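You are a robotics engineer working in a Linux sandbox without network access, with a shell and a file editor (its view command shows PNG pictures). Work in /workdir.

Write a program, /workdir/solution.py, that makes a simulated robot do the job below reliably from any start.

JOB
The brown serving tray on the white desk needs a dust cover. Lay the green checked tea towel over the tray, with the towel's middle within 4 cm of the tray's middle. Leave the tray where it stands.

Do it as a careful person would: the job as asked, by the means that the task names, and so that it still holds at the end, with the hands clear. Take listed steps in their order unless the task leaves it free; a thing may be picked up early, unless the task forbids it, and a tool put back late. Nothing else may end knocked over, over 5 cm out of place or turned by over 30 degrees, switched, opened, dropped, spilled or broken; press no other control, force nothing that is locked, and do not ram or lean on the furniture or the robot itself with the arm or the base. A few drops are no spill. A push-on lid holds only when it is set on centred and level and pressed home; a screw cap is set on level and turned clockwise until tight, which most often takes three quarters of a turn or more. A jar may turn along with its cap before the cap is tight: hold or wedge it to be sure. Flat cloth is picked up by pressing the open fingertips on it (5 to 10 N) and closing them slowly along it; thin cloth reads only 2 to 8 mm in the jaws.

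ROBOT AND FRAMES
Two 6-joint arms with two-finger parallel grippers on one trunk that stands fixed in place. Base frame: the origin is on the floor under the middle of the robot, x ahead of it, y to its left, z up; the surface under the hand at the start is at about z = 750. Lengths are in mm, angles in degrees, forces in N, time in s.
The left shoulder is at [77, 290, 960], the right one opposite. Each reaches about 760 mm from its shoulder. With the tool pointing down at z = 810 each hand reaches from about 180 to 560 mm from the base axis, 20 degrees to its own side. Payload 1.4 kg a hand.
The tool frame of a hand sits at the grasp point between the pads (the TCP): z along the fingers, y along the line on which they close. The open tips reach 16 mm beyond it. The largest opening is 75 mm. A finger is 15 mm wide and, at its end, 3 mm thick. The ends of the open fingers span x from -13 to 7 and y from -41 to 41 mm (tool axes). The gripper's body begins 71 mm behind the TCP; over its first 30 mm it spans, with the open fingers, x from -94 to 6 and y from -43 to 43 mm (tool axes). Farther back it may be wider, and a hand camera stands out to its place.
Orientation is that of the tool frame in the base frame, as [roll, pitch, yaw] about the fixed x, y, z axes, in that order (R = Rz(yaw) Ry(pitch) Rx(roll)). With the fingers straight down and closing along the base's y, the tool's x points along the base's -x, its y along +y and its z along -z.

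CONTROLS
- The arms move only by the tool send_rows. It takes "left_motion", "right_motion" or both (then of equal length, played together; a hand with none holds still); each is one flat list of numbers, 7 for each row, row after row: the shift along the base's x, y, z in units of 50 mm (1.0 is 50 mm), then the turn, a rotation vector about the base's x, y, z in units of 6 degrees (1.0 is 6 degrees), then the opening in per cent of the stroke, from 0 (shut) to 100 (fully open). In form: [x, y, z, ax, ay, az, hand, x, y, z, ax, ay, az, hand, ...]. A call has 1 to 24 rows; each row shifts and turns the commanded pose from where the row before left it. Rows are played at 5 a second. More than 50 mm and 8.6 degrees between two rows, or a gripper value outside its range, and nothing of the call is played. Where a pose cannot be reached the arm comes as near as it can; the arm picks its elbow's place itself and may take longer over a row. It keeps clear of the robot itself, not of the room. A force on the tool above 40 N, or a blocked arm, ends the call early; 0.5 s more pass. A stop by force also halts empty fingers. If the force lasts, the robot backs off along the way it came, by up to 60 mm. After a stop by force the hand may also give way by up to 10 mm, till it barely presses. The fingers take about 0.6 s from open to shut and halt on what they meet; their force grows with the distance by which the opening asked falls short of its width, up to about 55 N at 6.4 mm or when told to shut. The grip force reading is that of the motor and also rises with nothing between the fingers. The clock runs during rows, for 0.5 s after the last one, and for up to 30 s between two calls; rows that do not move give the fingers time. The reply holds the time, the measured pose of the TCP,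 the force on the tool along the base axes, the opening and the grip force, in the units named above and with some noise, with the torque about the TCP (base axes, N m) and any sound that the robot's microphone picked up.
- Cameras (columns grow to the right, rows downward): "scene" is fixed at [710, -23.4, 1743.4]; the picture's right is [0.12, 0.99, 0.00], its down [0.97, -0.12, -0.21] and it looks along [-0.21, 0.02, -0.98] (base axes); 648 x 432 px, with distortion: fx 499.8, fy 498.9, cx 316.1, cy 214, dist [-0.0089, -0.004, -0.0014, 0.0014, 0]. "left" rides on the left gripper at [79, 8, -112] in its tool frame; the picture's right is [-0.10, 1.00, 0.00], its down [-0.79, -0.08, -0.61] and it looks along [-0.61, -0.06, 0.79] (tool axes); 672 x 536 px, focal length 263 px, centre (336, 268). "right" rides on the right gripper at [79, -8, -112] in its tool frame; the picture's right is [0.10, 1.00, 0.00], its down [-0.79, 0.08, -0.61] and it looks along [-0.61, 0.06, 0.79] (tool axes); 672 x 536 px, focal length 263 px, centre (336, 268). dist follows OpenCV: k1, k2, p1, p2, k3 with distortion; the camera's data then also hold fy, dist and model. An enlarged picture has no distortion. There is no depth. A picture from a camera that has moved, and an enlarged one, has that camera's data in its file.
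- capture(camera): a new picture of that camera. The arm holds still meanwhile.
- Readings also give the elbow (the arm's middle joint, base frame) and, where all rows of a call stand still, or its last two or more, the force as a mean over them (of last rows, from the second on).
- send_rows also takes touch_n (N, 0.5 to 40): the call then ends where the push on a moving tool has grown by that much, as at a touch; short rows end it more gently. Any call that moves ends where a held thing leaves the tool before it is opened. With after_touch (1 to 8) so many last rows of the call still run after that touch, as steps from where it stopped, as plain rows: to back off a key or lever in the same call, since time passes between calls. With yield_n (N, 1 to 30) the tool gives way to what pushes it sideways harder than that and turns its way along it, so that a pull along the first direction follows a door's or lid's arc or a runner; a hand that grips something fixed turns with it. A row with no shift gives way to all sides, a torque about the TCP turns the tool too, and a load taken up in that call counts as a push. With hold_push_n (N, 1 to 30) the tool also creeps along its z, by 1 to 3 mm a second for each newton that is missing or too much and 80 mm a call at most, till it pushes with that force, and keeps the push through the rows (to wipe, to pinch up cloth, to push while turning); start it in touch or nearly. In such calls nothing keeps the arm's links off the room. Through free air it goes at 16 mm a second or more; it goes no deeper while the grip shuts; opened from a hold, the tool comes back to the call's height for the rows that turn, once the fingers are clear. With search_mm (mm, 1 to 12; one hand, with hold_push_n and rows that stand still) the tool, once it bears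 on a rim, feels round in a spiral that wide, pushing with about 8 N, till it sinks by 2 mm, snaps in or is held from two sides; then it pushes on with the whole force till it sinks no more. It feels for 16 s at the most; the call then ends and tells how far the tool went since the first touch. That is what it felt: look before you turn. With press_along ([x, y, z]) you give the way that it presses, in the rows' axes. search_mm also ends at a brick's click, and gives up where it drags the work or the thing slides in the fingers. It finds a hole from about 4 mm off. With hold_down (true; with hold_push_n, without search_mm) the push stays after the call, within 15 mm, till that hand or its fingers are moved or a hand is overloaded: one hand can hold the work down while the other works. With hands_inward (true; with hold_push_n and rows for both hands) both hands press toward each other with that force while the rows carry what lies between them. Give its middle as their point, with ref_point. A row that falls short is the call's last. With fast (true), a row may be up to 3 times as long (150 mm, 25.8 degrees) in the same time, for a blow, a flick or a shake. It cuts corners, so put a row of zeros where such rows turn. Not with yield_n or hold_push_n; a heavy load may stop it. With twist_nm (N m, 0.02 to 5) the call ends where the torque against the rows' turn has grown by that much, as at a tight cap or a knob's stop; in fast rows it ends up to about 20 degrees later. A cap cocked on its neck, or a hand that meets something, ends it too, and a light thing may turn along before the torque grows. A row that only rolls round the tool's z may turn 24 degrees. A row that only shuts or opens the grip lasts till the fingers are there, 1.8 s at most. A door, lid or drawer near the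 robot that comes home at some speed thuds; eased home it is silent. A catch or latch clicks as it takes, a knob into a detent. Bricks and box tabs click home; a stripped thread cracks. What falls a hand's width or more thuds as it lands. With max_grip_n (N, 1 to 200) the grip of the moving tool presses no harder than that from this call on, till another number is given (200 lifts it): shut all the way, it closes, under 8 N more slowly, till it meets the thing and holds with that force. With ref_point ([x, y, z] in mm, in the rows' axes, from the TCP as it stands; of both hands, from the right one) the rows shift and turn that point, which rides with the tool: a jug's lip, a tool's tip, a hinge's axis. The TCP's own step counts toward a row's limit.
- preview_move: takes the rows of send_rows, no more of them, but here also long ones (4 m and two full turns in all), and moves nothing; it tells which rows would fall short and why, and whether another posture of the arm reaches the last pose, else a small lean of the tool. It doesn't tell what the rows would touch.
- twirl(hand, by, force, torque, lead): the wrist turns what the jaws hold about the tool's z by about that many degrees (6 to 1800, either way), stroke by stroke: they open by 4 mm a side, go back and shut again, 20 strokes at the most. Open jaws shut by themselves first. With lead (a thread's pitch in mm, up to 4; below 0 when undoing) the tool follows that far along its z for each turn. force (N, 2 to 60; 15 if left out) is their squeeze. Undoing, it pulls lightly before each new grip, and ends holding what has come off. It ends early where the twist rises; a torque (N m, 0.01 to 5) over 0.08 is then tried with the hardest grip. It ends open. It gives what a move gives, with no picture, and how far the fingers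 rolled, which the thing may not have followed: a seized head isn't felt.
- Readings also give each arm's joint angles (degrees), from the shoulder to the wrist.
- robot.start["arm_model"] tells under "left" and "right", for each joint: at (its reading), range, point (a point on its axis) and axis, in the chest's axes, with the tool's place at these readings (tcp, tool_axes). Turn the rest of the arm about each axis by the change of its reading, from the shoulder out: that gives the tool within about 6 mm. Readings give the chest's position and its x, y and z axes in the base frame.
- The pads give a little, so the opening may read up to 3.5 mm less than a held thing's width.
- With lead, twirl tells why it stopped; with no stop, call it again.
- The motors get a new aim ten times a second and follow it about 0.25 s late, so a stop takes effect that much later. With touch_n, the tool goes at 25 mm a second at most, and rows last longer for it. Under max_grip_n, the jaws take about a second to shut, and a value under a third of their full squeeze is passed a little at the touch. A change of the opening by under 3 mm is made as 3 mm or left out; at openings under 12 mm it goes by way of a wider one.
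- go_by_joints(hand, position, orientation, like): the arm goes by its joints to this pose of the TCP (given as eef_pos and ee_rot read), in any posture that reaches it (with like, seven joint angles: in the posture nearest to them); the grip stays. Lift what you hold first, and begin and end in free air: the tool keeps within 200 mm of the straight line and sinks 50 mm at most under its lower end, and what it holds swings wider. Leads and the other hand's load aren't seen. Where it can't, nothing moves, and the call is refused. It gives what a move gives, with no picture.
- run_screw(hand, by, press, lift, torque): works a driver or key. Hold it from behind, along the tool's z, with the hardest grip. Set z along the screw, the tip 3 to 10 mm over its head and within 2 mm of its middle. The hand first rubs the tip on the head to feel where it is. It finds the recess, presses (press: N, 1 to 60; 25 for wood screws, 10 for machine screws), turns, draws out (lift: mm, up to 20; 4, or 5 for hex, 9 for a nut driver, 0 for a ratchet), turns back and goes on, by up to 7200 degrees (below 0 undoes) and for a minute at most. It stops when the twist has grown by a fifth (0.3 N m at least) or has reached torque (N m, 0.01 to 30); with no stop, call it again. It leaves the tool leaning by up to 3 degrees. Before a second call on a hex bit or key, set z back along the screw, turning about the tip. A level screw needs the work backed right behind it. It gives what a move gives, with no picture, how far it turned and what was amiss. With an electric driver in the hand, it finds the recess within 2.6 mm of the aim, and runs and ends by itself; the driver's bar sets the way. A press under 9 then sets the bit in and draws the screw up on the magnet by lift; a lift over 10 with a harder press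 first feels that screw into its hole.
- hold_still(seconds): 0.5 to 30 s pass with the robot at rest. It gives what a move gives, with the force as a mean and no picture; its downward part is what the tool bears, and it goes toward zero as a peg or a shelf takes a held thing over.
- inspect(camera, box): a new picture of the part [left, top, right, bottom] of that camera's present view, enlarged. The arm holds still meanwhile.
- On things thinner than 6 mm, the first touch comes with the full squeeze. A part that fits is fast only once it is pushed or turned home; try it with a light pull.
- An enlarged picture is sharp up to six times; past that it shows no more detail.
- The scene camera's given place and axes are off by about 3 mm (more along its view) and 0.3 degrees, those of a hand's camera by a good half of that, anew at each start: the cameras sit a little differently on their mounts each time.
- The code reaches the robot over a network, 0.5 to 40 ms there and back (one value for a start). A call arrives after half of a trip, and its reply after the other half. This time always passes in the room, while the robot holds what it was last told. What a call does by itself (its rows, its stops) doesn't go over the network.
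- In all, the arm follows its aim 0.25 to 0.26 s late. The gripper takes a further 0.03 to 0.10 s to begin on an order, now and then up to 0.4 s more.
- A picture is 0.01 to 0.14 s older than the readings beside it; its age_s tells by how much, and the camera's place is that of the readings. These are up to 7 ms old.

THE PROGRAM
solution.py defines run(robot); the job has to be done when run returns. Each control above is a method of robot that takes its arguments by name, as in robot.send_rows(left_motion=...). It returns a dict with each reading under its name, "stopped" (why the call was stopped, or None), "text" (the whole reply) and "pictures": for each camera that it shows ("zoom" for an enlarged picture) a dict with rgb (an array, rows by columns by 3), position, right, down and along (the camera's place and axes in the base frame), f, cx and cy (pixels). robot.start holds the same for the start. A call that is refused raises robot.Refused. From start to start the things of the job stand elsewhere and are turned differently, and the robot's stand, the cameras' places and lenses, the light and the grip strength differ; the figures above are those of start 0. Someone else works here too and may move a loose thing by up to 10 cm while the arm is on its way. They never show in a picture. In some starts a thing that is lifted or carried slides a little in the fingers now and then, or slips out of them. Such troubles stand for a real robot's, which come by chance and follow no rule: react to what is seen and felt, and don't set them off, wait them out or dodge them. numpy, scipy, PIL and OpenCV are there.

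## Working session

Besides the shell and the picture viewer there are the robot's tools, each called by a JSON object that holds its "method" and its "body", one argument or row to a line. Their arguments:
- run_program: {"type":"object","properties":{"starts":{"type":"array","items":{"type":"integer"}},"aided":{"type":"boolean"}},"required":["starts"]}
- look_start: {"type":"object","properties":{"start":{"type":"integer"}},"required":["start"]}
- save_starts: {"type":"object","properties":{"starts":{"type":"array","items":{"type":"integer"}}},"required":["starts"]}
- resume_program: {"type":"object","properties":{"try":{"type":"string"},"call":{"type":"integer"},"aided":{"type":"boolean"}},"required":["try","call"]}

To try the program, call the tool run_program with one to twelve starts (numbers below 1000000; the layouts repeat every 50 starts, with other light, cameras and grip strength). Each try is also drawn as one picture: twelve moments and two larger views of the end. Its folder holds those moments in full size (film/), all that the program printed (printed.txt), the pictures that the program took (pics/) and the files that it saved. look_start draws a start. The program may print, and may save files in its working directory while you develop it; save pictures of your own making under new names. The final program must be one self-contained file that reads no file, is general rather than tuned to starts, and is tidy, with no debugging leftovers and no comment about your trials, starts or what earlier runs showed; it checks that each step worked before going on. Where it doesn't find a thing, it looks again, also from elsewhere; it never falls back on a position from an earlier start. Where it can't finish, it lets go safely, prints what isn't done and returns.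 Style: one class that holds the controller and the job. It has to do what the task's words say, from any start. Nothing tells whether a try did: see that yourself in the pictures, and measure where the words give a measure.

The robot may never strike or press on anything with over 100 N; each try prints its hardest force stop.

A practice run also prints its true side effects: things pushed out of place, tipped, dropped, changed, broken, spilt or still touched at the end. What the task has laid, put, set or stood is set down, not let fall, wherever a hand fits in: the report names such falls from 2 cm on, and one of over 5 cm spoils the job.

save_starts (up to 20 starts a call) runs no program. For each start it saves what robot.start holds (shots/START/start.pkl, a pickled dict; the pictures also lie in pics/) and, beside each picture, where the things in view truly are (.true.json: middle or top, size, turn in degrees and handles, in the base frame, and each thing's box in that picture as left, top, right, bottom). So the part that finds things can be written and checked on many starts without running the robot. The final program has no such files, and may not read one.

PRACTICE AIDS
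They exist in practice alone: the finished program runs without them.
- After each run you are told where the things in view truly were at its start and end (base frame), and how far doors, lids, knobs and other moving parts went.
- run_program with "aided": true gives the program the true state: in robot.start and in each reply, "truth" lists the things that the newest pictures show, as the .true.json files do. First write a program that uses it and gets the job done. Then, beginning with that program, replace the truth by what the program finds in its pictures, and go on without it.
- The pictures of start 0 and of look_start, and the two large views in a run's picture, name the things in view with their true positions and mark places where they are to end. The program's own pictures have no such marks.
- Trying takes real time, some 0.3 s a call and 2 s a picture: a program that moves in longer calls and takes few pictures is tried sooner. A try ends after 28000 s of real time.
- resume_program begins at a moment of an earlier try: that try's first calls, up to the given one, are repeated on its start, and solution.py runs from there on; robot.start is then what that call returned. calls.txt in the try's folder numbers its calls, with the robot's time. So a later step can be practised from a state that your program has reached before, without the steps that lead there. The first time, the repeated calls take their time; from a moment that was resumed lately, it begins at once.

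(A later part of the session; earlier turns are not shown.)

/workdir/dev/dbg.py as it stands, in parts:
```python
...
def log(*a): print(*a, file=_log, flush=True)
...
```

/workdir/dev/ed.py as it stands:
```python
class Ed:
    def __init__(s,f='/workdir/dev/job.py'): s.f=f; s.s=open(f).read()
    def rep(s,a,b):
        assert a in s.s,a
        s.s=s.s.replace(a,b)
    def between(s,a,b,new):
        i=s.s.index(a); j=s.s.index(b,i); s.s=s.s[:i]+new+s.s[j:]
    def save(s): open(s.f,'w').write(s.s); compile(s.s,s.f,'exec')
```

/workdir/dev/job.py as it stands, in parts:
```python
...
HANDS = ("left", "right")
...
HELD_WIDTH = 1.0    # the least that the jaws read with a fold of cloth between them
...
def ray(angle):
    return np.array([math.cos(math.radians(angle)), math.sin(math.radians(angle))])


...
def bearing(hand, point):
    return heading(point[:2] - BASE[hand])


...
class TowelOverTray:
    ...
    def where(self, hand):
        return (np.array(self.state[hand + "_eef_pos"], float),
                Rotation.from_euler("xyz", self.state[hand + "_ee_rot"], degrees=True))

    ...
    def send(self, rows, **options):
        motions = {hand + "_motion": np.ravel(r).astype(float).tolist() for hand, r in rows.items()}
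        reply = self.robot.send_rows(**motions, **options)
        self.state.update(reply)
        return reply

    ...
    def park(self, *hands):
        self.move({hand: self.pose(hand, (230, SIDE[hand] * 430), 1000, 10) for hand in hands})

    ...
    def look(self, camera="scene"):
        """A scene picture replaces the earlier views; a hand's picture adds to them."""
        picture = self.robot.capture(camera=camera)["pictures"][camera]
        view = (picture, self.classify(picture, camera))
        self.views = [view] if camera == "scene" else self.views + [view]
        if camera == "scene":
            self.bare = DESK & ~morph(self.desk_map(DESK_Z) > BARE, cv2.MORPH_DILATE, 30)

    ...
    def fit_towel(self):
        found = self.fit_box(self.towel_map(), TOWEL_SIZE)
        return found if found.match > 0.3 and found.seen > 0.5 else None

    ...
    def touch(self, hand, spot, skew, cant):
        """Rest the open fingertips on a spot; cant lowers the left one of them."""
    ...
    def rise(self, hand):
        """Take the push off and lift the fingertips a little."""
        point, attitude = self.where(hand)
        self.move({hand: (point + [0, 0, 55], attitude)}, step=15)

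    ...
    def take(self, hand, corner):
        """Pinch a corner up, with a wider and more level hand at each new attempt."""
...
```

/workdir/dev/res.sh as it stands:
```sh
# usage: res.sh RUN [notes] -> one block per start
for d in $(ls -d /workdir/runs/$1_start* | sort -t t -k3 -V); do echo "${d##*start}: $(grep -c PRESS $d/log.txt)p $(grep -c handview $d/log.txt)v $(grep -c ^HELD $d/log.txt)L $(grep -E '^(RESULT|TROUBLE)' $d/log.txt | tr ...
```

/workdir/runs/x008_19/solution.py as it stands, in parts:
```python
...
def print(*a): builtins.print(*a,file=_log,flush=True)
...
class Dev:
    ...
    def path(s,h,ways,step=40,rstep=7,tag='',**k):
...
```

```bash
cd /workdir; for d in runs/03[345]*; do echo $d; ls $d; head -40 $d/printed.txt | cut -c1-200; done; cat dev/x3.py | head -50; grep -m3 -i -E "finger|grip|jaw" runs/036_start324/log.txt | cut -c1-200
```

```text
runs/033_start345
calls.txt
film
film.png
printed.txt
solution.py
(565, 40) 400 810 ['tilt 20: y 0 gap 111', 'tilt 34: y 80 gap 40', 'tilt 50: y 120 gap 4', 'tilt 64: y 120 gap 4']
(565, 40) 400 880 ['tilt 20: y -20 gap 129', 'tilt 34: y 40 gap 76', 'tilt 50: y 100 gap 22', 'tilt 64: y 120 gap 4']
(570, 150) 400 810 ['tilt 20: y 120 gap 77', 'tilt 34: y 120 gap 77', 'tilt 50: y 120 gap 77', 'tilt 64: y 120 gap 77']
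(570, 150) 400 880 ['tilt 20: y 80 gap 115', 'tilt 34: y 120 gap 77', 'tilt 50: y 120 gap 77', 'tilt 64: y 120 gap 77']
(545, -15) 400 810 ['tilt 20: y -80 gap 133', 'tilt 34: y 0 gap 66', 'tilt 50: y 120 gap 34', 'tilt 64: y 120 gap 34']
(545, -15) 400 880 ['tilt 20: y -80 gap 133', 'tilt 34: y -20 gap 83', 'tilt 50: y 60 gap 16', 'tilt 64: y 100 gap 17']
every row is in reach
runs/034_start307
calls.txt
film
film.png
printed.txt
solution.py
start {'clock': 33.9, 'right_width': 6.8, 'right_finger_force': 13.6, 'right_wrist_force': [-0.1, -0.9, 8.3], 'stopped': None}
maxgrip50 {'clock': 35.1, 'right_width': 2.1, 'right_finger_force': 60.2, 'right_wrist_force': [-1.5, -1.0, 9.1], 'stopped': None}
again {'clock': 35.9, 'right_width': 2.1, 'right_finger_force': 59.6, 'right_wrist_force': [-1.5, 0.0, 9.5], 'stopped': None}
maxgrip200 {'clock': 36.6, 'right_width': 2.1, 'right_finger_force': 60.0, 'right_wrist_force': [-0.9, -1.0, 9.0], 'stopped': None}
rise {'clock': 37.9, 'right_width': 2.1, 'right_finger_force': 60.0, 'right_wrist_force': [2.3, 3.3, -2.9], 'stopped': None}
1 {'clock': 38.7, 'right_width': 2.1, 'right_finger_force': 60.0, 'right_wrist_force': [1.2, 2.4, -2.6], 'stopped': None}
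0 {'clock': 39.4, 'right_width': 2.1, 'right_finger_force': 60.0, 'right_wrist_force': [1.1, 2.4, -2.0], 'stopped': None}
runs/035_start307
calls.txt
film
film.png
printed.txt
solution.py
start {'clock': 28.4, 'right_width': 17.2, 'right_finger_force': 0.1, 'right_wrist_force': [2.2, 1.3, 9.5], 'stopped': None}
maxgrip50 {'clock': 29.7, 'right_width': 2.1, 'right_finger_force': 60.1, 'right_wrist_force': [-0.3, 0.3, 8.3], 'stopped': None}
again {'clock': 30.4, 'right_width': 2.1, 'right_finger_force': 59.7, 'right_wrist_force': [0.7, -0.6, 9.8], 'stopped': None}
rise {'clock': 31.8, 'right_width': 2.1, 'right_finger_force': 60.1, 'right_wrist_force': [2.0, 2.2, -2.2], 'stopped': None}
open {'clock': 32.5, 'right_width': 15.1, 'right_finger_force': 0.1, 'right_wrist_force': [-0.3, -0.7, -1.6], 'stopped': None}
open {'clock': 33.4, 'right_width': 26.1, 'right_finger_force': 0.0, 'right_wrist_force': [1.5, 1.2, 0.3], 'stopped': None}
open {'clock': 34.4, 'right_width': 34.0, 'right_finger_force': 0.1, 'right_wrist_force': [1.7, 1.2, -1.2], 'stopped': None}
class X(Dbg):
    def hang(s,plan):
        super().hang(plan)
        log('holding',s.holding,s.twists)
        mid,ang,_=s.edge(); base=s.span(plan.width)
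        for extra in (0,20,40,60,80):
            s.go(s.pair(mid,hang_height(plan.length),0,base+extra),step=10)
            s.state.update(s.robot.hold_still(seconds=0.6)); L=s.state
            log('SPAN',round(base+extra),round(s.edge()[2]),np.round(L['left_wrist_force']),np.round(L['right_wrist_force']),L['left_width'],L['right_width'])
            if extra in (0,40,80): s.robot.capture(camera='left'); s.robot.capture(camera='right')
        raise Trouble('end')
TROUBLE the towel slipped out of the fingers
```

```bash
cd /workdir; cat > dev/g1.py <<'EOF'
class X(Dbg):
    def run(s):
        h='left'
        def rep(tag,r=None):
            L=s.state; print(tag,L['clock'],L[h+'_width'],L[h+'_finger_force'],L[h+'_wrist_force'], '' if r is None else [l for l in r['text'].split('\n') if not l.startswith(('left_','right_','chest','clock'))])
        rep('start')
        rep('mg50',s.send({h:[0]*7},max_grip_n=50))
        rep('mg50',s.send({h:[0]*7},max_grip_n=50))
        rep('mg200',s.send({h:[0]*7},max_grip_n=200))
        rep('mg45',s.send({h:[0]*7},max_grip_n=45))
        s.opening[h]=0
        s.rise(h); rep('rise')
        rep('mg50',s.send({h:[0]*7},max_grip_n=50))
        rep('mg200',s.send({h:[0]*7},max_grip_n=200))
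EOF
cat dev/job.py dev/dbg.py dev/g1.py > solution.py
```

```text
(no output)
```

{"method": "resume_program", "body": {
  "try": "036_start324",
  "call": 40
}}

```text
start 324: the program ran to its end; ended at 78 s after 7 calls; force stops 0; side effects: towel is still touched; picture: runs/037_start324/film.png
truly, at the start (base frame, mm): tea towel middle [550.0, 221.0, 751.0], its own corners [[337.0, 357.0, 752.0], [350.0, 62.0, 751.0], [766.0, 85.0, 754.0], [748.0, 382.0, 752.0]], 99% lying open; tray top [617.0, -470.0, 754.0], turned -92.0 degrees
truly, at the end (base frame, mm): tea towel middle [423.0, 228.0, 759.0], its own corners [[295.0, 322.0, 754.0], [337.0, 78.0, 773.0], [612.0, 141.0, 756.0], [564.0, 423.0, 752.0]], 74% lying open; tray top [617.0, -470.0, 754.0], turned -92.0 degrees
start 72.0 1.7 1.4 [-1.2, 0.0, 9.0] 
mg50 72.8 1.7 1.3 [-1.5, -0.5, 11.3] ["left joints allow a turn about the tool's z of: [100.0, -140.0]"]
mg50 73.5 1.7 1.5 [-1.5, -0.4, 9.8] ["left joints allow a turn about the tool's z of: [100.0, -140.0]"]
mg200 74.3 1.7 1.9 [-2.6, 0.0, 9.9] ["left joints allow a turn about the tool's z of: [100.0, -140.0]"]
mg45 75.0 0.0 41.8 [0.6, -1.3, 9.9] ["left joints allow a turn about the tool's z of: [100.0, -140.0]"]
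rise 76.3 0.0 41.7 [-5.1, 0.8, -2.0] 
mg50 77.1 0.0 42.2 [-0.8, -0.5, -1.3] ["left joints allow a turn about the tool's z of: [100.0, -140.0]"]
mg200 77.8 0.0 42.0 [-2.3, 0.5, -1.0] ["left joints allow a turn about the tool's z of: [100.0, -140.0]"]
```

```bash
cd /workdir; grep -E " (33.3) s" runs/036_start310/calls.txt; grep -E " (67.8) s" runs/036_start323/calls.txt; grep -E " (69.9) s" runs/036_start395/calls.txt; grep -E " (121.3) s" runs/036_start324/calls.txt; cat > dev/g1.py <<'EOF'
class X(Dbg):
    def run(s):
        h='left' if s.state['left_width']<9 and s.state['left_finger_force']<30 else 'right'
        def rep(tag,r=None):
            L=s.state; print(tag,L['clock'],L[h+'_width'],L[h+'_finger_force'])
        rep('start')
        rep('mg45',s.send({h:[0]*7},max_grip_n=45))
        rep('mg45',s.send({h:[0]*7},max_grip_n=45))
        rep('mg200',s.send({h:[0]*7},max_grip_n=200))
        rep('mg200',s.send({h:[0]*7},max_grip_n=200))
        rep('mg50',s.send({h:[0]*7},max_grip_n=50))
        s.opening[h]=0
        s.rise(h); rep('rise')
EOF
cat dev/job.py dev/dbg.py dev/g1.py > solution.py
```

```text
21 33.3 s send_rows
42 67.8 s send_rows
42 69.9 s send_rows
60 121.3 s send_rows
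```

{"method": "resume_program", "body": {
  "try": "036_start310",
  "call": 21
}}

```text
start 310: the program ran to its end; ended at 38 s after 6 calls; force stops 0; side effects: towel is still touched; picture: runs/038_start310/film.png
truly, at the start (base frame, mm): tea towel middle [500.0, 171.0, 751.0], its own corners [[287.0, 307.0, 752.0], [300.0, 12.0, 751.0], [716.0, 35.0, 754.0], [698.0, 332.0, 752.0]], 99% lying open; tray top [497.0, -380.0, 754.0], turned -167.0 degrees; serving tray middle [497.0, -380.0, 761.0], turned -167.0 degrees; sponge middle [400.0, -587.0, 766.0]
truly, at the end (base frame, mm): tea towel middle [472.0, 176.0, 759.0], its own corners [[277.0, 302.0, 804.0], [288.0, 38.0, 791.0], [681.0, 36.0, 754.0], [667.0, 335.0, 752.0]], 89% lying open; tray top [497.0, -380.0, 754.0], turned -167.0 degrees
start 33.3 3.5 11.5
mg45 34.1 2.2 51.7
mg45 34.8 2.2 51.8
mg200 35.5 2.2 51.8
mg200 36.3 2.2 52.1
mg50 37.0 2.2 52.1
rise 38.3 2.2 52.1
```

{"method": "resume_program", "body": {
  "try": "036_start395",
  "call": 42
}}

```text
start 395: the program ran to its end; ended at 75 s after 6 calls; force stops 0; side effects: towel is still touched; picture: runs/039_start395/film.png
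truly, at the start (base frame, mm): tea towel middle [600.0, 221.0, 751.0], its own corners [[387.0, 357.0, 752.0], [400.0, 62.0, 751.0], [816.0, 85.0, 754.0], [798.0, 381.0, 752.0]], 99% lying open; tray top [591.0, -275.0, 754.0], turned 158.0 degrees; serving tray middle [591.0, -275.0, 761.0], turned 158.0 degrees; sponge middle [392.0, -500.0, 766.0]
truly, at the end (base frame, mm): tea towel middle [571.0, 222.0, 755.0], its own corners [[371.0, 341.0, 782.0], [370.0, 88.0, 774.0], [774.0, 72.0, 754.0], [777.0, 370.0, 752.0]], 92% lying open; tray top [591.0, -275.0, 754.0], turned 158.0 degrees; serving tray middle [591.0, -275.0, 761.0], turned 158.0 degrees
start 69.9 6.1 9.8
mg45 70.6 6.1 9.6
mg45 71.3 6.1 9.5
mg200 72.0 6.1 9.6
mg200 72.8 6.1 10.3
mg50 73.5 6.1 9.4
rise 74.8 5.8 9.3
```

```bash
cd /workdir; cat > dev/g2.py <<'EOF'
class X(Dbg):
    def variant(s,h,v):
        way = np.array([*(-0.4 * ray(bearing(h, s.where(h)[0]))), -1]); way=(way/norm(way)).tolist()
        op=[55]*2+list(range(55,19,-5))
        if v=='C': op+=[0]*4
        if v=='D': op+=[15,10,5,0,0,0]
        if v=='F': op+=[15,10]
        t0=s.state['clock']
        s.send({h:[[0]*6+[o] for o in op]},hold_push_n=7,press_along=way,max_grip_n=200)
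        t1=s.state['clock']; w1=s.state[h+'_width']
        s.opening[h]=0
        if v=='A': s.send({h:[0]*7},max_grip_n=50)
        if v in 'BF': s.send({h:[0]*7})
        if v=='E': s.send({h:[[0,0,0.004,0,0,0,0]]*4})
        L=s.state; a=(round(t1-t0,1),w1,round(L['clock']-t1,1),L[h+'_width'],L[h+'_finger_force'])
        return a
    def run(s):
        s.park(*HANDS); s.look(); t=s.fit_towel(); k=int(abs(s.state['right_elbow'][2])*10)
        h='left'
        for i,(u,v) in enumerate([(u,v) for u in (-185,-120,-55) for v in (110,40,-30,-100)]):
            spot=t.place+u*ray(t.angle)+v*ray(t.angle+90)
            var='ABCDEF'[(i+k)%6]
            s.opening[h]=55
            s.touch(h,spot,0,0)
            a=s.variant(h,var)
            s.rise(h); L=s.state
            log('VAR',var,*a,'|',L[h+'_width'],L[h+'_finger_force'])
            s.opening[h]=55; s.send({h:[0]*6+[55]}); s.rise(h)
EOF
cat dev/job.py dev/dbg.py dev/g2.py > solution.py
```

```text
(no output)
```

{"method": "run_program", "body": {
  "starts": [302,304,310,316,322,324]
}}

```text
start 302: the program ran to its end; ended at 163 s after 94 calls; force stops 0; side effects: none; picture: runs/040_start302/film.png
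truly, at the start (base frame, mm): tea towel middle [500.0, 221.0, 751.0], its own corners [[287.0, 357.0, 752.0], [300.0, 62.0, 751.0], [716.0, 85.0, 754.0], [698.0, 382.0, 752.0]], 99% lying open; tray top [542.0, -125.0, 754.0], turned -49.0 degrees; serving tray middle [542.0, -125.0, 761.0], turned -49.0 degrees; sponge middle [400.0, -405.0, 766.0]
truly, at the end (base frame, mm): tea towel middle [371.0, 258.0, 755.0], its own corners [[200.0, 421.0, 754.0], [199.0, 133.0, 729.0], [490.0, 77.0, 753.0], [574.0, 361.0, 752.0]], 79% lying open; tray top [542.0, -125.0, 754.0], turned -49.0 degrees; sponge middle [400.0, -405.0, 766.0]; serving tray middle [542.0, -125.0, 761.0], turned -49.0 degrees

start 304: the program ran to its end; ended at 172 s after 94 calls; force stops 0; side effects: none; picture: runs/040_start304/film.png
truly, at the start (base frame, mm): tea towel middle [500.0, 221.0, 751.0], its own corners [[287.0, 357.0, 752.0], [300.0, 62.0, 751.0], [716.0, 85.0, 754.0], [698.0, 382.0, 752.0]], 99% lying open; tray top [404.0, -186.0, 754.0], turned -106.0 degrees; serving tray middle [404.0, -186.0, 761.0], turned -106.0 degrees; sponge middle [400.0, -432.0, 766.0]
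truly, at the end (base frame, mm): tea towel middle [365.0, 255.0, 749.0], its own corners [[209.0, 417.0, 709.0], [210.0, 126.0, 691.0], [519.0, 80.0, 754.0], [583.0, 370.0, 752.0]], 82% lying open; tray top [404.0, -186.0, 754.0], turned -106.0 degrees; sponge middle [400.0, -432.0, 766.0]; serving tray middle [404.0, -186.0, 761.0], turned -106.0 degrees

start 310: the program ran to its end; ended at 161 s after 94 calls; force stops 0; side effects: none; picture: runs/040_start310/film.png
truly, at the start (base frame, mm): tea towel middle [500.0, 171.0, 751.0], its own corners [[287.0, 307.0, 752.0], [300.0, 12.0, 751.0], [716.0, 35.0, 754.0], [698.0, 332.0, 752.0]], 99% lying open; tray top [497.0, -380.0, 754.0], turned -167.0 degrees; serving tray middle [497.0, -380.0, 761.0], turned -167.0 degrees; sponge middle [400.0, -587.0, 766.0]
truly, at the end (base frame, mm): tea towel middle [380.0, 222.0, 755.0], its own corners [[219.0, 402.0, 752.0], [221.0, 113.0, 751.0], [491.0, 31.0, 753.0], [591.0, 310.0, 752.0]], 77% lying open; tray top [497.0, -380.0, 754.0], turned -167.0 degrees; sponge middle [400.0, -587.0, 766.0]; serving tray middle [497.0, -380.0, 761.0], turned -167.0 degrees

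start 316: the program ran to its end; ended at 166 s after 94 calls; force stops 0; side effects: none; picture: runs/040_start316/film.png
truly, at the start (base frame, mm): tea towel middle [500.0, 171.0, 751.0], its own corners [[287.0, 307.0, 752.0], [300.0, 12.0, 751.0], [716.0, 35.0, 754.0], [698.0, 332.0, 752.0]], 99% lying open; tray top [375.0, -230.0, 754.0], turned 169.0 degrees; serving tray middle [375.0, -230.0, 761.0], turned 169.0 degrees; sponge middle [400.0, -436.0, 766.0]
truly, at the end (base frame, mm): tea towel middle [398.0, 212.0, 754.0], its own corners [[223.0, 386.0, 752.0], [220.0, 92.0, 751.0], [516.0, 26.0, 754.0], [620.0, 305.0, 752.0]], 84% lying open; tray top [375.0, -230.0, 754.0], turned 169.0 degrees; sponge middle [400.0, -436.0, 766.0]; serving tray middle [375.0, -230.0, 761.0], turned 169.0 degrees

start 322: the program ran to its end; ended at 170 s after 94 calls; force stops 0; side effects: none; picture: runs/040_start322/film.png
truly, at the start (base frame, mm): tea towel middle [550.0, 171.0, 751.0], its own corners [[337.0, 307.0, 752.0], [350.0, 12.0, 751.0], [766.0, 35.0, 754.0], [748.0, 332.0, 752.0]], 99% lying open; tray top [522.0, -255.0, 754.0], turned -78.0 degrees; serving tray middle [522.0, -255.0, 761.0], turned -78.0 degrees
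truly, at the end (base frame, mm): tea towel middle [387.0, 184.0, 741.0], its own corners [[259.0, 357.0, 683.0], [268.0, 74.0, 639.0], [544.0, 1.0, 752.0], [605.0, 291.0, 752.0]], 77% lying open; tray top [522.0, -255.0, 754.0], turned -78.0 degrees; serving tray middle [522.0, -255.0, 761.0], turned -78.0 degrees; sponge middle [450.0, -595.0, 766.0]

start 324: the program ran to its end; ended at 168 s after 94 calls; force stops 0; side effects: none; picture: runs/040_start324/film.png
truly, at the start (base frame, mm): tea towel middle [550.0, 221.0, 751.0], its own corners [[337.0, 357.0, 752.0], [350.0, 62.0, 751.0], [766.0, 85.0, 754.0], [748.0, 382.0, 752.0]], 99% lying open; tray top [617.0, -470.0, 754.0], turned -92.0 degrees
truly, at the end (base frame, mm): tea towel middle [424.0, 260.0, 754.0], its own corners [[261.0, 428.0, 754.0], [248.0, 139.0, 740.0], [563.0, 82.0, 754.0], [622.0, 373.0, 752.0]], 80% lying open; tray top [617.0, -470.0, 754.0], turned -92.0 degrees; sponge middle [450.0, -636.0, 766.0]
```

```bash
cd /workdir; cat runs/040_start*/log.txt | grep VAR | sort -s -k2,2 | awk '{if ($2!=p) printf "\n%s: ", $2; p=$2; printf "(%s %s %ss %s %s>%s %s) ", $3,$4,$5,$6,$7,$9,$10}'
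```

```text
A: (4.1 12.8 1.2s 2.1 55.9>2.1 55.2) (3.9 13.4 0.9s 2.1 55.9>2.1 56.5) (3.8 14.7 5.6s 7.1 10.6>6.7 7.9) (3.9 12.7 5.5s 2.9 8.6>2.8 7.7) (2.7 13.6 5.5s 2.4 21.3>2.4 21.0) (2.7 13.6 5.5s 2.6 6.3>2.4 5.7) (3.7 13.8 5.6s 2.1 17.6>2.1 17.1) (4.0 14.1 0.9s 1.8 54.5>1.8 55.3) (3.9 14.0 1.0s 2.4 56.4>2.4 56.9) (3.9 14.9 1.2s 1.9 56.7>1.9 57.2) (2.8 13.5 0.9s 2.0 54.0>2.0 53.9) (2.5 13.7 1.1s 2.0 53.6>1.8 54.2) 
B: (3.5 12.6 1.1s 2.1 55.9>2.1 56.2) (2.7 12.6 1.3s 1.7 55.6>1.7 55.9) (4.3 13.7 1.2s 2.1 55.4>2.0 54.9) (3.0 13.2 5.5s 7.1 6.8>7.1 6.6) (3.9 14.3 1.2s 2.2 52.1>2.2 52.1) (3.3 12.8 0.9s 1.8 52.4>1.8 51.6) (3.2 14.4 0.9s 2.1 55.1>2.1 55.0) (2.8 13.5 5.5s 3.9 14.1>3.6 13.9) (3.5 14.6 1.2s 1.9 57.2>1.9 56.6) (3.3 14.3 1.1s 1.9 56.6>1.9 56.9) (3.4 16.1 1.7s 2.0 53.6>2.0 54.3) (2.7 13.5 1.1s 2.0 54.1>2.0 54.1) 
C: (5.1 2.1 0.0s 2.1 55.5>2.1 56.2) (8.7 3.8 0.0s 3.8 6.1>1.9 55.4) (4.9 2.0 0.0s 2.0 54.9>2.0 55.2) (5.0 2.0 0.0s 2.0 55.1>2.0 54.5) (4.3 2.0 0.0s 2.0 51.9>2.0 52.3) (5.3 2.0 0.0s 2.0 52.4>2.0 51.8) (5.0 1.8 0.0s 1.8 55.2>1.8 55.1) (3.9 1.5 0.0s 1.5 55.7>1.5 55.1) (8.7 1.4 0.0s 1.4 56.8>1.4 56.7) (4.1 1.6 0.0s 1.6 54.2>1.6 53.7) (8.3 2.0 0.0s 2.0 53.8>2.0 53.8) (5.1 2.0 0.0s 2.0 53.7>2.0 54.4) 
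D: (5.7 2.1 0.0s 2.1 56.2>2.1 55.7) (10.7 2.5 0.0s 2.5 24.9>2.3 23.9) (5.9 2.0 0.0s 2.0 55.2>2.0 55.0) (4.2 1.8 0.0s 1.8 45.5>1.8 46.2) (5.3 2.0 0.0s 2.0 52.0>2.0 51.9) (5.5 2.0 0.0s 2.0 52.2>2.0 52.0) (9.4 1.5 0.0s 1.5 37.2>1.5 36.8) (4.7 1.8 0.0s 1.8 55.0>1.8 54.8) (8.7 1.6 0.0s 1.6 40.9>1.6 42.0) (9.0 1.6 0.0s 1.6 35.2>1.6 35.2) (8.8 2.2 0.0s 2.2 24.0>2.2 23.8) (5.5 2.1 0.0s 2.1 54.2>2.1 54.2) 
E: (3.0 14.1 1.7s 1.9 56.0>1.9 55.9) (3.9 13.9 1.7s 2.1 55.6>2.1 55.8) (4.1 12.9 1.3s 2.1 54.6>2.1 55.0) (3.9 14.1 6.2s 6.4 14.8>6.4 14.3) (4.1 12.8 1.5s 2.2 51.8>2.0 52.1) (2.5 13.4 1.5s 2.0 52.0>2.0 52.2) (3.1 14.4 6.1s 0.3 1.4>0.0 0.1) (4.0 14.4 1.7s 2.1 55.0>2.1 55.1) (4.0 14.6 1.5s 1.6 57.0>1.6 56.7) (3.9 14.9 6.2s 7.6 11.4>7.6 10.7) (3.6 13.7 6.1s 6.1 14.3>2.0 54.5) (2.5 13.5 6.1s 4.2 6.8>2.2 54.3) 
F: (3.3 6.3 0.9s 1.9 51.5>1.9 51.6) (8.9 7.1 0.9s 2.1 43.6>2.1 43.3) (5.2 7.1 1.0s 2.0 42.7>2.0 42.6) (4.1 6.4 0.9s 2.0 50.4>2.0 49.9) (5.3 6.8 1.0s 2.2 44.3>2.2 44.3) (4.4 6.8 1.0s 2.2 43.1>2.2 43.0) (5.0 7.2 1.0s 1.8 40.5>1.8 40.0) (4.0 7.8 0.9s 1.8 31.9>1.8 32.1) (4.7 6.8 1.0s 1.6 47.8>1.6 47.4) (4.7 6.8 0.9s 2.2 49.1>2.2 48.9) (5.2 6.8 1.0s 2.2 47.0>2.2 46.6) (3.7 6.8 0.9s 2.0 47.1>2.1 46.7) 
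```

```bash
cd /workdir; ls runs/036_start324/pics | grep png | tr '\n' ' '; python3 - <<'EOF'
import cv2,glob,numpy as np
d='runs/036_start324/'
fs=sorted(glob.glob(d+'pics/*scene.png'))
ims=[cv2.resize(cv2.imread(f),(800,533)) for f in fs[4:6]]+[cv2.resize(cv2.imread(d+'film/'+f),(800,533)) for f in ('04_78s.png','07_143s.png')]
cv2.imwrite('pics/m.png',np.vstack([np.hstack(ims[:2]),np.hstack(ims[2:])])); print(fs[4:6])
EOF
```

```text
000_left.png 000_right.png 000_scene.png 002_scene.png 003_right.png 008_left.png 013_scene.png 018_right.png 022_right.png 036_scene.png 041_left.png 045_left.png 063_scene.png 068_left.png 073_left.png 079_scene.png 084_scene.png 089_scene.png 096_scene.png 101_scene.png 108_scene.png 113_scene.png 126_scene.png ['runs/036_start324/pics/063_scene.png', 'runs/036_start324/pics/079_scene.png']
```

View /workdir/pics/m.png

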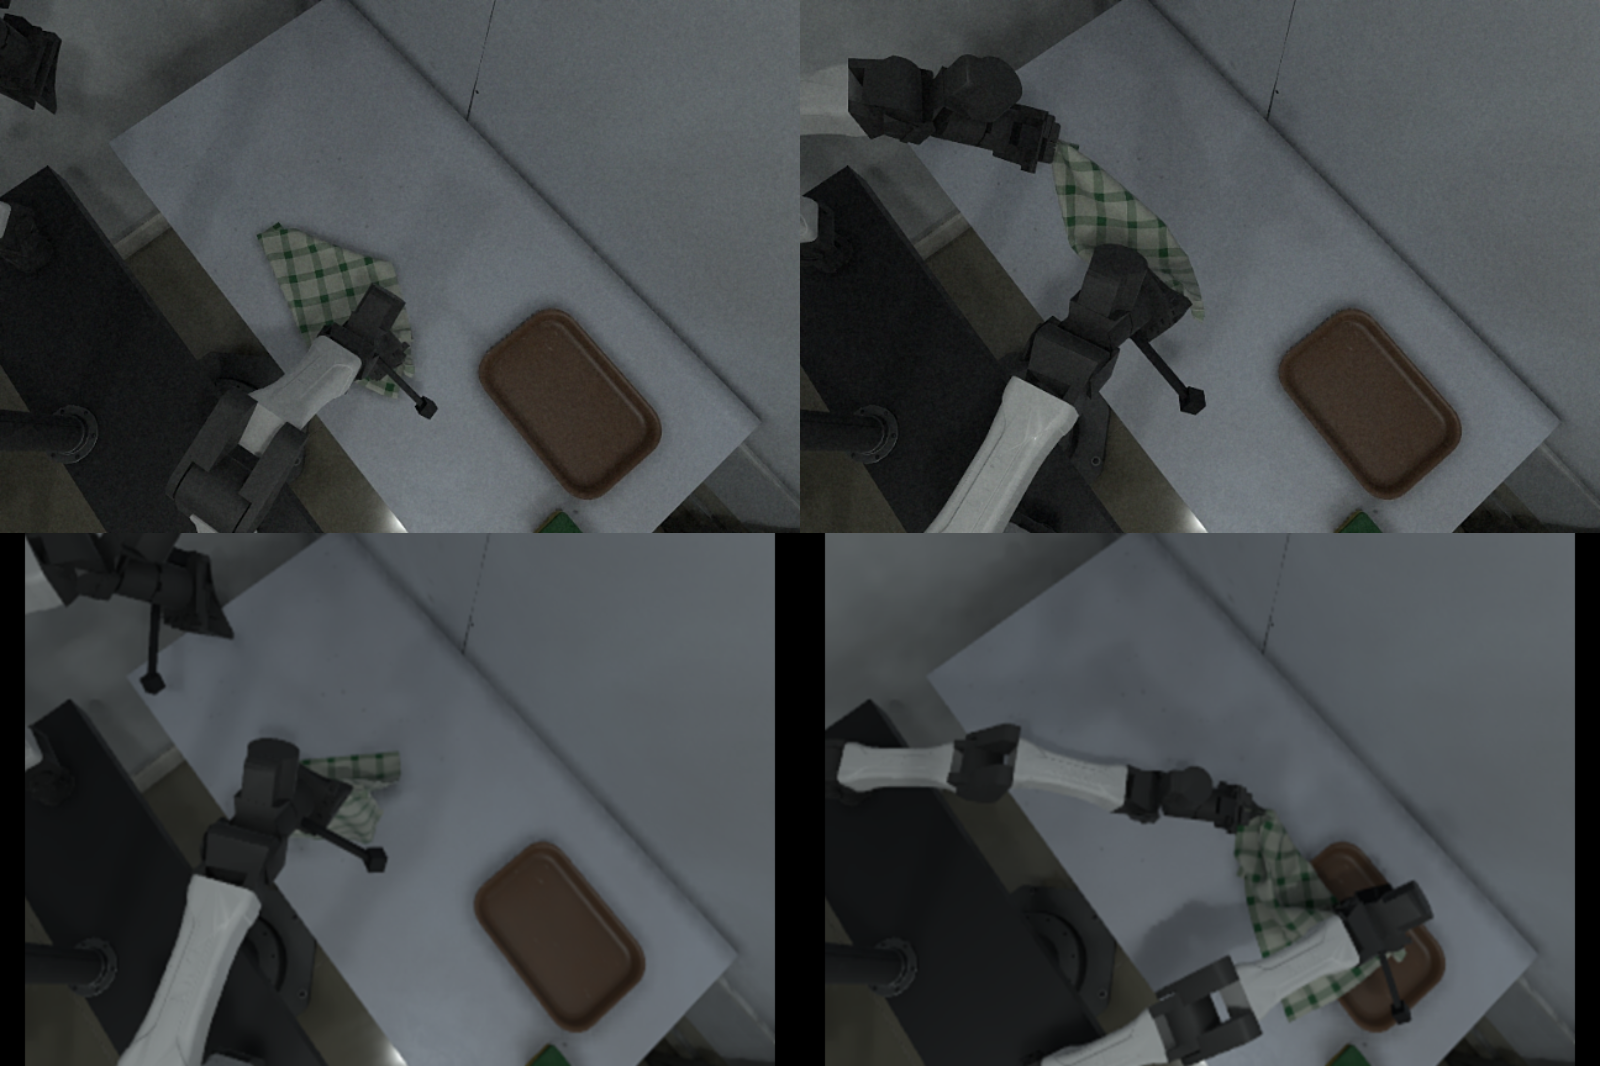

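```bash
cd /workdir
grep -l -i -E "slip|leaves the tool|left the" runs/*/log.txt runs/*/printed.txt 2>/dev/null | tr '\n' ' '; echo; ls runs | wc -l; grep -h "NOTE" runs/0[23]*/log.txt | cut -c1-60 | sed 's/[0-9.]\+/N/g' | sort | uniq -c | sort -rn | head -12
cat > dev/p6.py <<'EOF'
import sys; sys.path.insert(0,'dev')
from ed import Ed
e=Ed()
e.between("        openings = [self.opening[hand]] * 2 +","    def take(",'''        openings = [self.opening[hand]] * 2 + list(range(self.opening[hand], 19, -5)) + [0] * 6
        self.opening[hand] = 0
        self.send({hand: [[0] * 6 + [opening] for opening in openings]},
                  hold_push_n=7, press_along=(way / norm(way)).tolist())
        return self.state[hand + "_width"] > HELD_WIDTH

''')
e.rep('''                    if self.state[hand + "_width"] > HELD_WIDTH:
''','''                    if self.state[hand + "_width"] > HELD_WIDTH and self.state[hand + "_finger_force"] > FIRM_GRIP:
''')
e.rep("GRIP_DEPTH = 38.0 ","FIRM_GRIP = 30.0    # N\nGRIP_DEPTH = 38.0 ")
e.save()
EOF
python3 dev/p6.py; grep -n -A12 "def pinch" dev/job.py; cat dev/job.py dev/dbg.py > solution.py
```

```text
runs/027_start2046/log.txt runs/029_start214/log.txt runs/030_start245/log.txt runs/036_start324/log.txt runs/036_start324/printed.txt 
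208
     35   NOTE left hand out of reach, approached as far as the arm 
     18   NOTE right hand out of reach, approached as far as the arm
      1   NOTE stopped in row N (left hand): the held thing left the
      1   NOTE stopped in row N (left hand): the force on the tool p
575:    def pinch(self, hand):
576-        """Press the open fingers on the cloth and close them along it; true if they hold it."""
577-        way = np.array([*(-0.4 * ray(bearing(hand, self.where(hand)[0]))), -1])
578-        openings = [self.opening[hand]] * 2 + list(range(self.opening[hand], 19, -5)) + [0] * 6
579-        self.opening[hand] = 0
580-        self.send({hand: [[0] * 6 + [opening] for opening in openings]},
581-                  hold_push_n=7, press_along=(way / norm(way)).tolist())
582-        return self.state[hand + "_width"] > HELD_WIDTH
583-
584-    def take(self, hand, corner):
585-        """Pinch a corner up, with a wider and more level hand at each new attempt."""
586-        cant = 0.0
587-        for attempt, opening in enumerate((PINCH_OPENING, 60, 70, 70, 80, 80)):
```

```bash
cd /workdir; for f in runs/027_start2046 runs/029_start214 runs/030_start245; do echo $f; grep -B5 -i -m1 -E "slip|left the" $f/log.txt | cut -c1-170; done
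```

```text
runs/027_start2046
 touch t=53.1 l [600. 160. 771.] err=[ 6. -3.  8.] F=[ 7. -1.  3.] w=52.1 gf=0.2 tilt=21 J7=0
  handview left [635.  152.5] 526 guess [637.5 152.5] 526 miss [-2.9  1.7] z 755
PRESS t=56.4 l [605. 162. 768.]  F=[ 5. -1.  9.] w=14.0 gf=0.0 tilt=24 J7=0
SHUT t=64.0 l [606. 160. 769.]  F=[-1. -0.  8.] w=0.8 gf=51.0 tilt=25 J7=0
  handview left [632.5 135. ] 526 guess [635.  152.5] 526 miss [-12.8 -15.7] z 753
  NOTE stopped in row 4 (left hand): the held thing left the tool; the commanded pose is now the measured one [14.4, 64.3, 0.0, 52.7, 45.3, 90.3, 0.2] [49.7, 29.3, 0.0, 1
runs/029_start214
   towel [442, 17, 924] [[505, -133, 789], [448, -176, 1057], [477, 185, 1063], [465, 180, 806]] open 0.22
traystill [ 625.  -262.5] -81.0 True
plan 0.985 1 418.0 n 20 [ 473. -312.] [ 715. -223.] run 258 tow 0 off [0. 0.] clutter (array([ 470., -580.]), array([ 520., -490.]))
 carry t=76.7 l [ 417. -153. 1059.] err=[0. 5. 5.] F=[-7.  8. -6.] w=2.1 gf=57.2 tilt=41 J7=76
 carry t=76.7 r [ 532. -462. 1058.] err=[3. 3. 4.] F=[-6.  2. -3.] w=0.9 gf=57.6 tilt=41 J7=-75
TROUBLE the towel slipped out of the fingers
runs/030_start245
plan 0.947 1 418.0 n 30 [ 397. -378.] [ 674. -218.] run 320 tow 0 off [0. 0.] clutter (array([ 370., -540.]), array([ 420., -450.]))
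 carry t=142.7 l [ 316. -232. 1061.] err=[2. 2. 7.] F=[-6. 12. -6.] w=1.6 gf=49.2 tilt=43 J7=77
 carry t=142.7 r [ 484. -518. 1058.] err=[4. 4. 4.] F=[-2.  2. -2.] w=0.4 gf=50.1 tilt=41 J7=-75
 carry t=143.4 l [ 316. -234. 1056.] err=[2. 0. 2.] F=[-3.  6. -2.] w=1.6 gf=49.7 tilt=43 J7=77
 carry t=143.4 r [ 481. -523. 1056.] err=[ 1. -0.  2.] F=[-6.  2. -4.] w=0.2 gf=49.7 tilt=40 J7=-75
TROUBLE the towel slipped out of the fingers
```

{"method": "run_program", "body": {
  "starts": [400,401,403,406,408,409,411,412,413,414,415,424]
}}

```text
start 400: the program ran to its end; ended at 92 s after 53 calls; force stops 0; side effects: none; picture: runs/041_start400/film.png
truly, at the start (base frame, mm): tea towel middle [550.0, 221.0, 751.0], its own corners [[337.0, 357.0, 752.0], [350.0, 62.0, 751.0], [766.0, 85.0, 754.0], [748.0, 382.0, 752.0]], 99% lying open; tray top [655.0, -194.0, 754.0], turned -147.0 degrees; serving tray middle [655.0, -194.0, 761.0], turned -147.0 degrees
truly, at the end (base frame, mm): tea towel middle [668.0, -199.0, 761.0], its own corners [[574.0, -307.0, 753.0], [841.0, -358.0, 771.0], [762.0, 18.0, 755.0], [490.0, -39.0, 751.0]], 79% lying open; tray top [655.0, -194.0, 754.0], turned -147.0 degrees; sponge middle [591.0, -500.0, 766.0]
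Done: the towel's middle is 16 mm from the tray's and 96% of the tray is covered.

start 401: the program ran to its end; ended at 90 s after 49 calls; force stops 0; side effects: none; picture: runs/041_start401/film.png
truly, at the start (base frame, mm): tea towel middle [550.0, 221.0, 751.0], its own corners [[337.0, 357.0, 752.0], [350.0, 62.0, 751.0], [766.0, 85.0, 754.0], [748.0, 382.0, 752.0]], 99% lying open; tray top [434.0, -147.0, 754.0], turned -41.0 degrees; serving tray middle [434.0, -147.0, 761.0], turned -41.0 degrees; sponge middle [346.0, -500.0, 766.0]
truly, at the end (base frame, mm): tea towel middle [426.0, -155.0, 759.0], its own corners [[466.0, -396.0, 757.0], [661.0, -198.0, 763.0], [412.0, 73.0, 763.0], [256.0, -102.0, 673.0]], 84% lying open; tray top [434.0, -147.0, 754.0], turned -41.0 degrees; sponge middle [346.0, -500.0, 766.0]; serving tray middle [434.0, -147.0, 761.0], turned -41.0 degrees
Done: the towel's middle is 11 mm from the tray's and 100% of the tray is covered.

start 403: the program ran to its end; ended at 145 s after 81 calls; force stops 0; side effects: none; picture: runs/041_start403/film.png
truly, at the start (base frame, mm): tea towel middle [550.0, 171.0, 751.0], its own corners [[337.0, 307.0, 752.0], [350.0, 12.0, 751.0], [766.0, 35.0, 754.0], [748.0, 332.0, 752.0]], 99% lying open; tray top [653.0, -265.0, 754.0], turned 21.0 degrees
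truly, at the end (base frame, mm): tea towel middle [658.0, -270.0, 761.0], its own corners [[603.0, -500.0, 759.0], [827.0, -422.0, 759.0], [742.0, -56.0, 758.0], [475.0, -117.0, 751.0]], 81% lying open; tray top [653.0, -265.0, 754.0], turned 21.0 degrees
Done: the towel's middle is 2 mm from the tray's and 97% of the tray is covered.

start 406: the program ran to its end; ended at 210 s after 118 calls; force stops 0; side effects: none; picture: runs/041_start406/film.png
truly, at the start (base frame, mm): tea towel middle [550.0, 171.0, 751.0], its own corners [[337.0, 307.0, 752.0], [350.0, 12.0, 751.0], [766.0, 35.0, 754.0], [748.0, 332.0, 752.0]], 99% lying open; tray top [663.0, -342.0, 754.0], turned -48.0 degrees
truly, at the end (base frame, mm): tea towel middle [682.0, -349.0, 763.0], its own corners [[671.0, -588.0, 755.0], [848.0, -404.0, 807.0], [728.0, -114.0, 757.0], [466.0, -235.0, 751.0]], 83% lying open; tray top [663.0, -342.0, 754.0], turned -48.0 degrees; sponge middle [450.0, -632.0, 766.0]
Done: the towel's middle is 11 mm from the tray's and 100% of the tray is covered.

start 408: the program ran to its end; ended at 130 s after 72 calls; force stops 0; side effects: none; picture: runs/041_start408/film.png
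truly, at the start (base frame, mm): tea towel middle [550.0, 171.0, 751.0], its own corners [[337.0, 307.0, 752.0], [350.0, 12.0, 751.0], [766.0, 35.0, 754.0], [748.0, 332.0, 752.0]], 99% lying open; tray top [538.0, -172.0, 754.0], turned -113.0 degrees; serving tray middle [538.0, -172.0, 761.0], turned -113.0 degrees
truly, at the end (base frame, mm): tea towel middle [535.0, -188.0, 763.0], its own corners [[414.0, -253.0, 757.0], [655.0, -376.0, 755.0], [705.0, -39.0, 764.0], [430.0, 35.0, 751.0]], 79% lying open; tray top [538.0, -172.0, 754.0], turned -113.0 degrees; sponge middle [450.0, -518.0, 766.0]
Done: the towel's middle is 7 mm from the tray's and 100% of the tray is covered.

start 409: the program ran to its end; ended at 147 s after 79 calls; force stops 0; side effects: none; picture: runs/041_start409/film.png
truly, at the start (base frame, mm): tea towel middle [600.0, 221.0, 751.0], its own corners [[387.0, 357.0, 752.0], [400.0, 62.0, 751.0], [816.0, 85.0, 754.0], [798.0, 381.0, 752.0]], 99% lying open; tray top [502.0, -156.0, 754.0], turned 56.0 degrees; serving tray middle [502.0, -156.0, 761.0], turned 56.0 degrees; sponge middle [414.0, -500.0, 766.0]
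truly, at the end (base frame, mm): tea towel middle [512.0, -138.0, 761.0], its own corners [[297.0, -257.0, 750.0], [549.0, -368.0, 758.0], [722.0, -27.0, 754.0], [491.0, 103.0, 753.0]], 85% lying open; tray top [502.0, -156.0, 754.0], turned 56.0 degrees; sponge middle [414.0, -500.0, 766.0]
Done: the towel's middle is 12 mm from the tray's and 100% of the tray is covered.

start 411: the program ran to its end; ended at 62 s after 32 calls; force stops 0; side effects: none; picture: runs/041_start411/film.png
truly, at the start (base frame, mm): tea towel middle [550.0, 221.0, 751.0], its own corners [[337.0, 357.0, 752.0], [350.0, 62.0, 751.0], [766.0, 85.0, 754.0], [748.0, 382.0, 752.0]], 99% lying open; tray top [415.0, -185.0, 754.0], turned 164.0 degrees; serving tray middle [415.0, -185.0, 761.0], turned 164.0 degrees
truly, at the end (base frame, mm): tea towel middle [413.0, -183.0, 757.0], its own corners [[255.0, -43.0, 700.0], [252.0, -300.0, 693.0], [607.0, -337.0, 755.0], [615.0, -45.0, 752.0]], 84% lying open; tray top [415.0, -185.0, 754.0], turned 164.0 degrees; sponge middle [383.0, -500.0, 766.0]; serving tray middle [415.0, -185.0, 761.0], turned 164.0 degrees
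Done: the towel's middle is 2 mm from the tray's and 100% of the tray is covered.

start 412: the program ran to its end; ended at 172 s after 91 calls; force stops 0; side effects: none; picture: runs/041_start412/film.png
truly, at the start (base frame, mm): tea towel middle [600.0, 271.0, 751.0], its own corners [[387.0, 407.0, 752.0], [400.0, 112.0, 751.0], [816.0, 135.0, 754.0], [798.0, 431.0, 752.0]], 99% lying open; tray top [673.0, -188.0, 754.0], turned -135.0 degrees
truly, at the end (base frame, mm): tea towel middle [677.0, -183.0, 761.0], its own corners [[579.0, -397.0, 753.0], [794.0, -352.0, 754.0], [804.0, 19.0, 755.0], [513.0, -1.0, 753.0]], 85% lying open; tray top [673.0, -188.0, 754.0], turned -135.0 degrees; sponge middle [606.0, -450.0, 766.0]
Done: the towel's middle is 16 mm from the tray's and 97% of the tray is covered.

start 413: the program ran to its end; ended at 125 s after 62 calls; force stops 0; side effects: none; picture: runs/041_start413/film.png
truly, at the start (base frame, mm): tea towel middle [550.0, 271.0, 751.0], its own corners [[337.0, 407.0, 752.0], [350.0, 112.0, 751.0], [766.0, 135.0, 754.0], [748.0, 432.0, 752.0]], 99% lying open; tray top [439.0, -135.0, 754.0], turned 21.0 degrees; serving tray middle [439.0, -135.0, 761.0], turned 21.0 degrees; sponge middle [303.0, -450.0, 766.0]
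truly, at the end (base frame, mm): tea towel middle [437.0, -147.0, 761.0], its own corners [[255.0, -52.0, 705.0], [292.0, -324.0, 751.0], [635.0, -276.0, 754.0], [617.0, 21.0, 751.0]], 82% lying open; tray top [439.0, -135.0, 754.0], turned 21.0 degrees; sponge middle [303.0, -450.0, 766.0]; serving tray middle [439.0, -135.0, 761.0], turned 21.0 degrees
Done: the towel's middle is 12 mm from the tray's and 100% of the tray is covered.

start 414: the program ran to its end; ended at 92 s after 49 calls; force stops 0; side effects: none; picture: runs/041_start414/film.png
truly, at the start (base frame, mm): tea towel middle [600.0, 221.0, 751.0], its own corners [[387.0, 357.0, 752.0], [400.0, 62.0, 751.0], [816.0, 85.0, 754.0], [798.0, 381.0, 752.0]], 99% lying open; tray top [630.0, -271.0, 754.0], turned 99.0 degrees; serving tray middle [630.0, -271.0, 761.0], turned 99.0 degrees
truly, at the end (base frame, mm): tea towel middle [632.0, -265.0, 761.0], its own corners [[534.0, -492.0, 751.0], [802.0, -427.0, 751.0], [728.0, -40.0, 756.0], [461.0, -88.0, 751.0]], 87% lying open; tray top [630.0, -271.0, 754.0], turned 99.0 degrees; sponge middle [500.0, -543.0, 766.0]
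Done: the towel's middle is 6 mm from the tray's and 100% of the tray is covered.

start 415: the program ran to its end; ended at 98 s after 57 calls; force stops 0; side effects: none; picture: runs/041_start415/film.png
truly, at the start (base frame, mm): tea towel middle [550.0, 271.0, 751.0], its own corners [[337.0, 407.0, 752.0], [350.0, 112.0, 751.0], [766.0, 135.0, 754.0], [748.0, 432.0, 752.0]], 99% lying open; tray top [396.0, -68.0, 754.0], turned -92.0 degrees; serving tray middle [396.0, -68.0, 761.0], turned -92.0 degrees; sponge middle [314.0, -450.0, 766.0]
truly, at the end (base frame, mm): tea towel middle [381.0, -58.0, 762.0], its own corners [[297.0, -246.0, 752.0], [539.0, -221.0, 768.0], [502.0, 150.0, 756.0], [253.0, 121.0, 700.0]], 75% lying open; tray top [396.0, -68.0, 754.0], turned -92.0 degrees; sponge middle [314.0, -450.0, 766.0]
Done: the towel's middle is 14 mm from the tray's and 100% of the tray is covered.

start 424: the program ran to its end; ended at 109 s after 60 calls; force stops 0; side effects: none; picture: runs/041_start424/film.png
truly, at the start (base frame, mm): tea towel middle [550.0, 221.0, 751.0], its own corners [[337.0, 357.0, 752.0], [350.0, 62.0, 751.0], [766.0, 85.0, 754.0], [748.0, 382.0, 752.0]], 99% lying open; tray top [617.0, -470.0, 754.0], turned -92.0 degrees; serving tray middle [617.0, -470.0, 761.0], turned -92.0 degrees
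truly, at the end (base frame, mm): tea towel middle [625.0, -462.0, 763.0], its own corners [[516.0, -620.0, 765.0], [765.0, -656.0, 752.0], [751.0, -256.0, 755.0], [459.0, -284.0, 752.0]], 81% lying open; tray top [617.0, -470.0, 754.0], turned -92.0 degrees; sponge middle [450.0, -636.0, 766.0]
Done: the towel's middle is 27 mm from the tray's and 100% of the tray is covered.
```

```bash
cd /workdir; bash dev/res.sh 041 2; python3 dev/fin.py 041 4; cat runs/041_start*/log.txt | grep SHUT | grep -o -E "w=[0-9.]+ gf=[0-9.]+" | tr '\n' ' '
```

```text
400: 3p 5v 1L seen [14.  7.] cov 0.96 spr 0.79 aim [0. 0.] L1 n10 run335 tow0;
401: 3p 4v 1L seen [-9. -5.] cov 1.00 spr 0.86 aim [0. 0.] L1 n40 run260 tow0;
403: 5p 9v 1L seen [ 0. -2.] cov 0.97 spr 0.80 aim [0. 0.] L1 n15 run335 tow0;
406: 6p 14v 2L seen [10.  2.] cov 1.00 spr 0.83 aim [-0.4  1.4] L1 n25 run335 tow35;
408: 4p 6v 1L seen [7. 0.] cov 1.00 spr 0.76 aim [0. 0.] L1 n-15 run335 tow0;
409: 4p 7v 2L seen [-2. 12.] cov 1.00 spr 0.86 aim [0. 0.] L1 n-25 run335 tow0;
411: 2p 2v 1L seen [2. 0.] cov 1.00 spr 0.87 aim [0. 0.] S-1 n0 run395 tow0;
412: 4p 8v 2L seen [ 1. 16.] cov 0.97 spr 0.84 aim [0.8 0.7] L1 n5 run335 tow36;
  NOTE left: row 12 (row 12: the arm would meet the robot's body; short by 0.0 mm and 0.0 degrees) [24.7, 52.6, 0.0, 80.4, 21.3, 9
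  NOTE right: row 4 (row 4: the arm would meet the other arm; short by 7.0 mm and 4.0 degrees) [21.2, 42.7, 0.0, 76.4, 41.1, 89.5,
413: 3p 5v 2L seen [-9. -8.] cov 1.00 spr 0.88 aim [0. 0.] S-1 n15 run455 tow0;
414: 3p 4v 1L seen [2. 5.] cov 1.00 spr 0.85 aim [-1.7  9.8] L1 n10 run335 tow0;
415: 3p 6v 1L seen [-1. 14.] cov 1.00 spr 0.76 aim [0. 0.] L1 n5 run280 tow0;
424: 3p 5v 1L seen [11. 24.] cov 1.00 spr 0.82 aim [1.8 1.5] L1 n5 run335 tow133;
w=2.2 gf=54.7 w=2.1 gf=55.1 w=2.1 gf=54.9 w=2.3 gf=50.7 w=1.9 gf=51.1 w=1.9 gf=51.2 w=2.0 gf=49.8 w=5.1 gf=11.9 w=2.0 gf=50.1 w=0.0 gf=34.0 w=2.0 gf=50.0 w=2.2 gf=54.0 w=2.2 gf=53.8 w=0.0 gf=1.5 w=0.0 gf=34.8 w=0.0 gf=41.8 w=1.4 gf=54.0 w=2.3 gf=53.7 w=6.7 gf=13.3 w=2.3 gf=54.2 w=2.3 gf=54.1 w=2.2 gf=58.1 w=6.7 gf=12.5 w=2.6 gf=58.2 w=1.9 gf=58.2 w=2.1 gf=50.7 w=2.3 gf=51.1 w=2.2 gf=53.7 w=6.1 gf=11.3 w=2.3 gf=54.1 w=6.5 gf=16.5 w=2.2 gf=52.8 w=5.0 gf=9.3 w=2.4 gf=53.6 w=2.1 gf=57.9 w=1.3 gf=58.3 w=2.1 gf=58.2 w=2.3 gf=55.2 w=2.3 gf=54.8 w=2.3 gf=54.9 w=2.3 gf=53.9 w=2.3 gf=54.1 w=1.2 gf=54.0 
```

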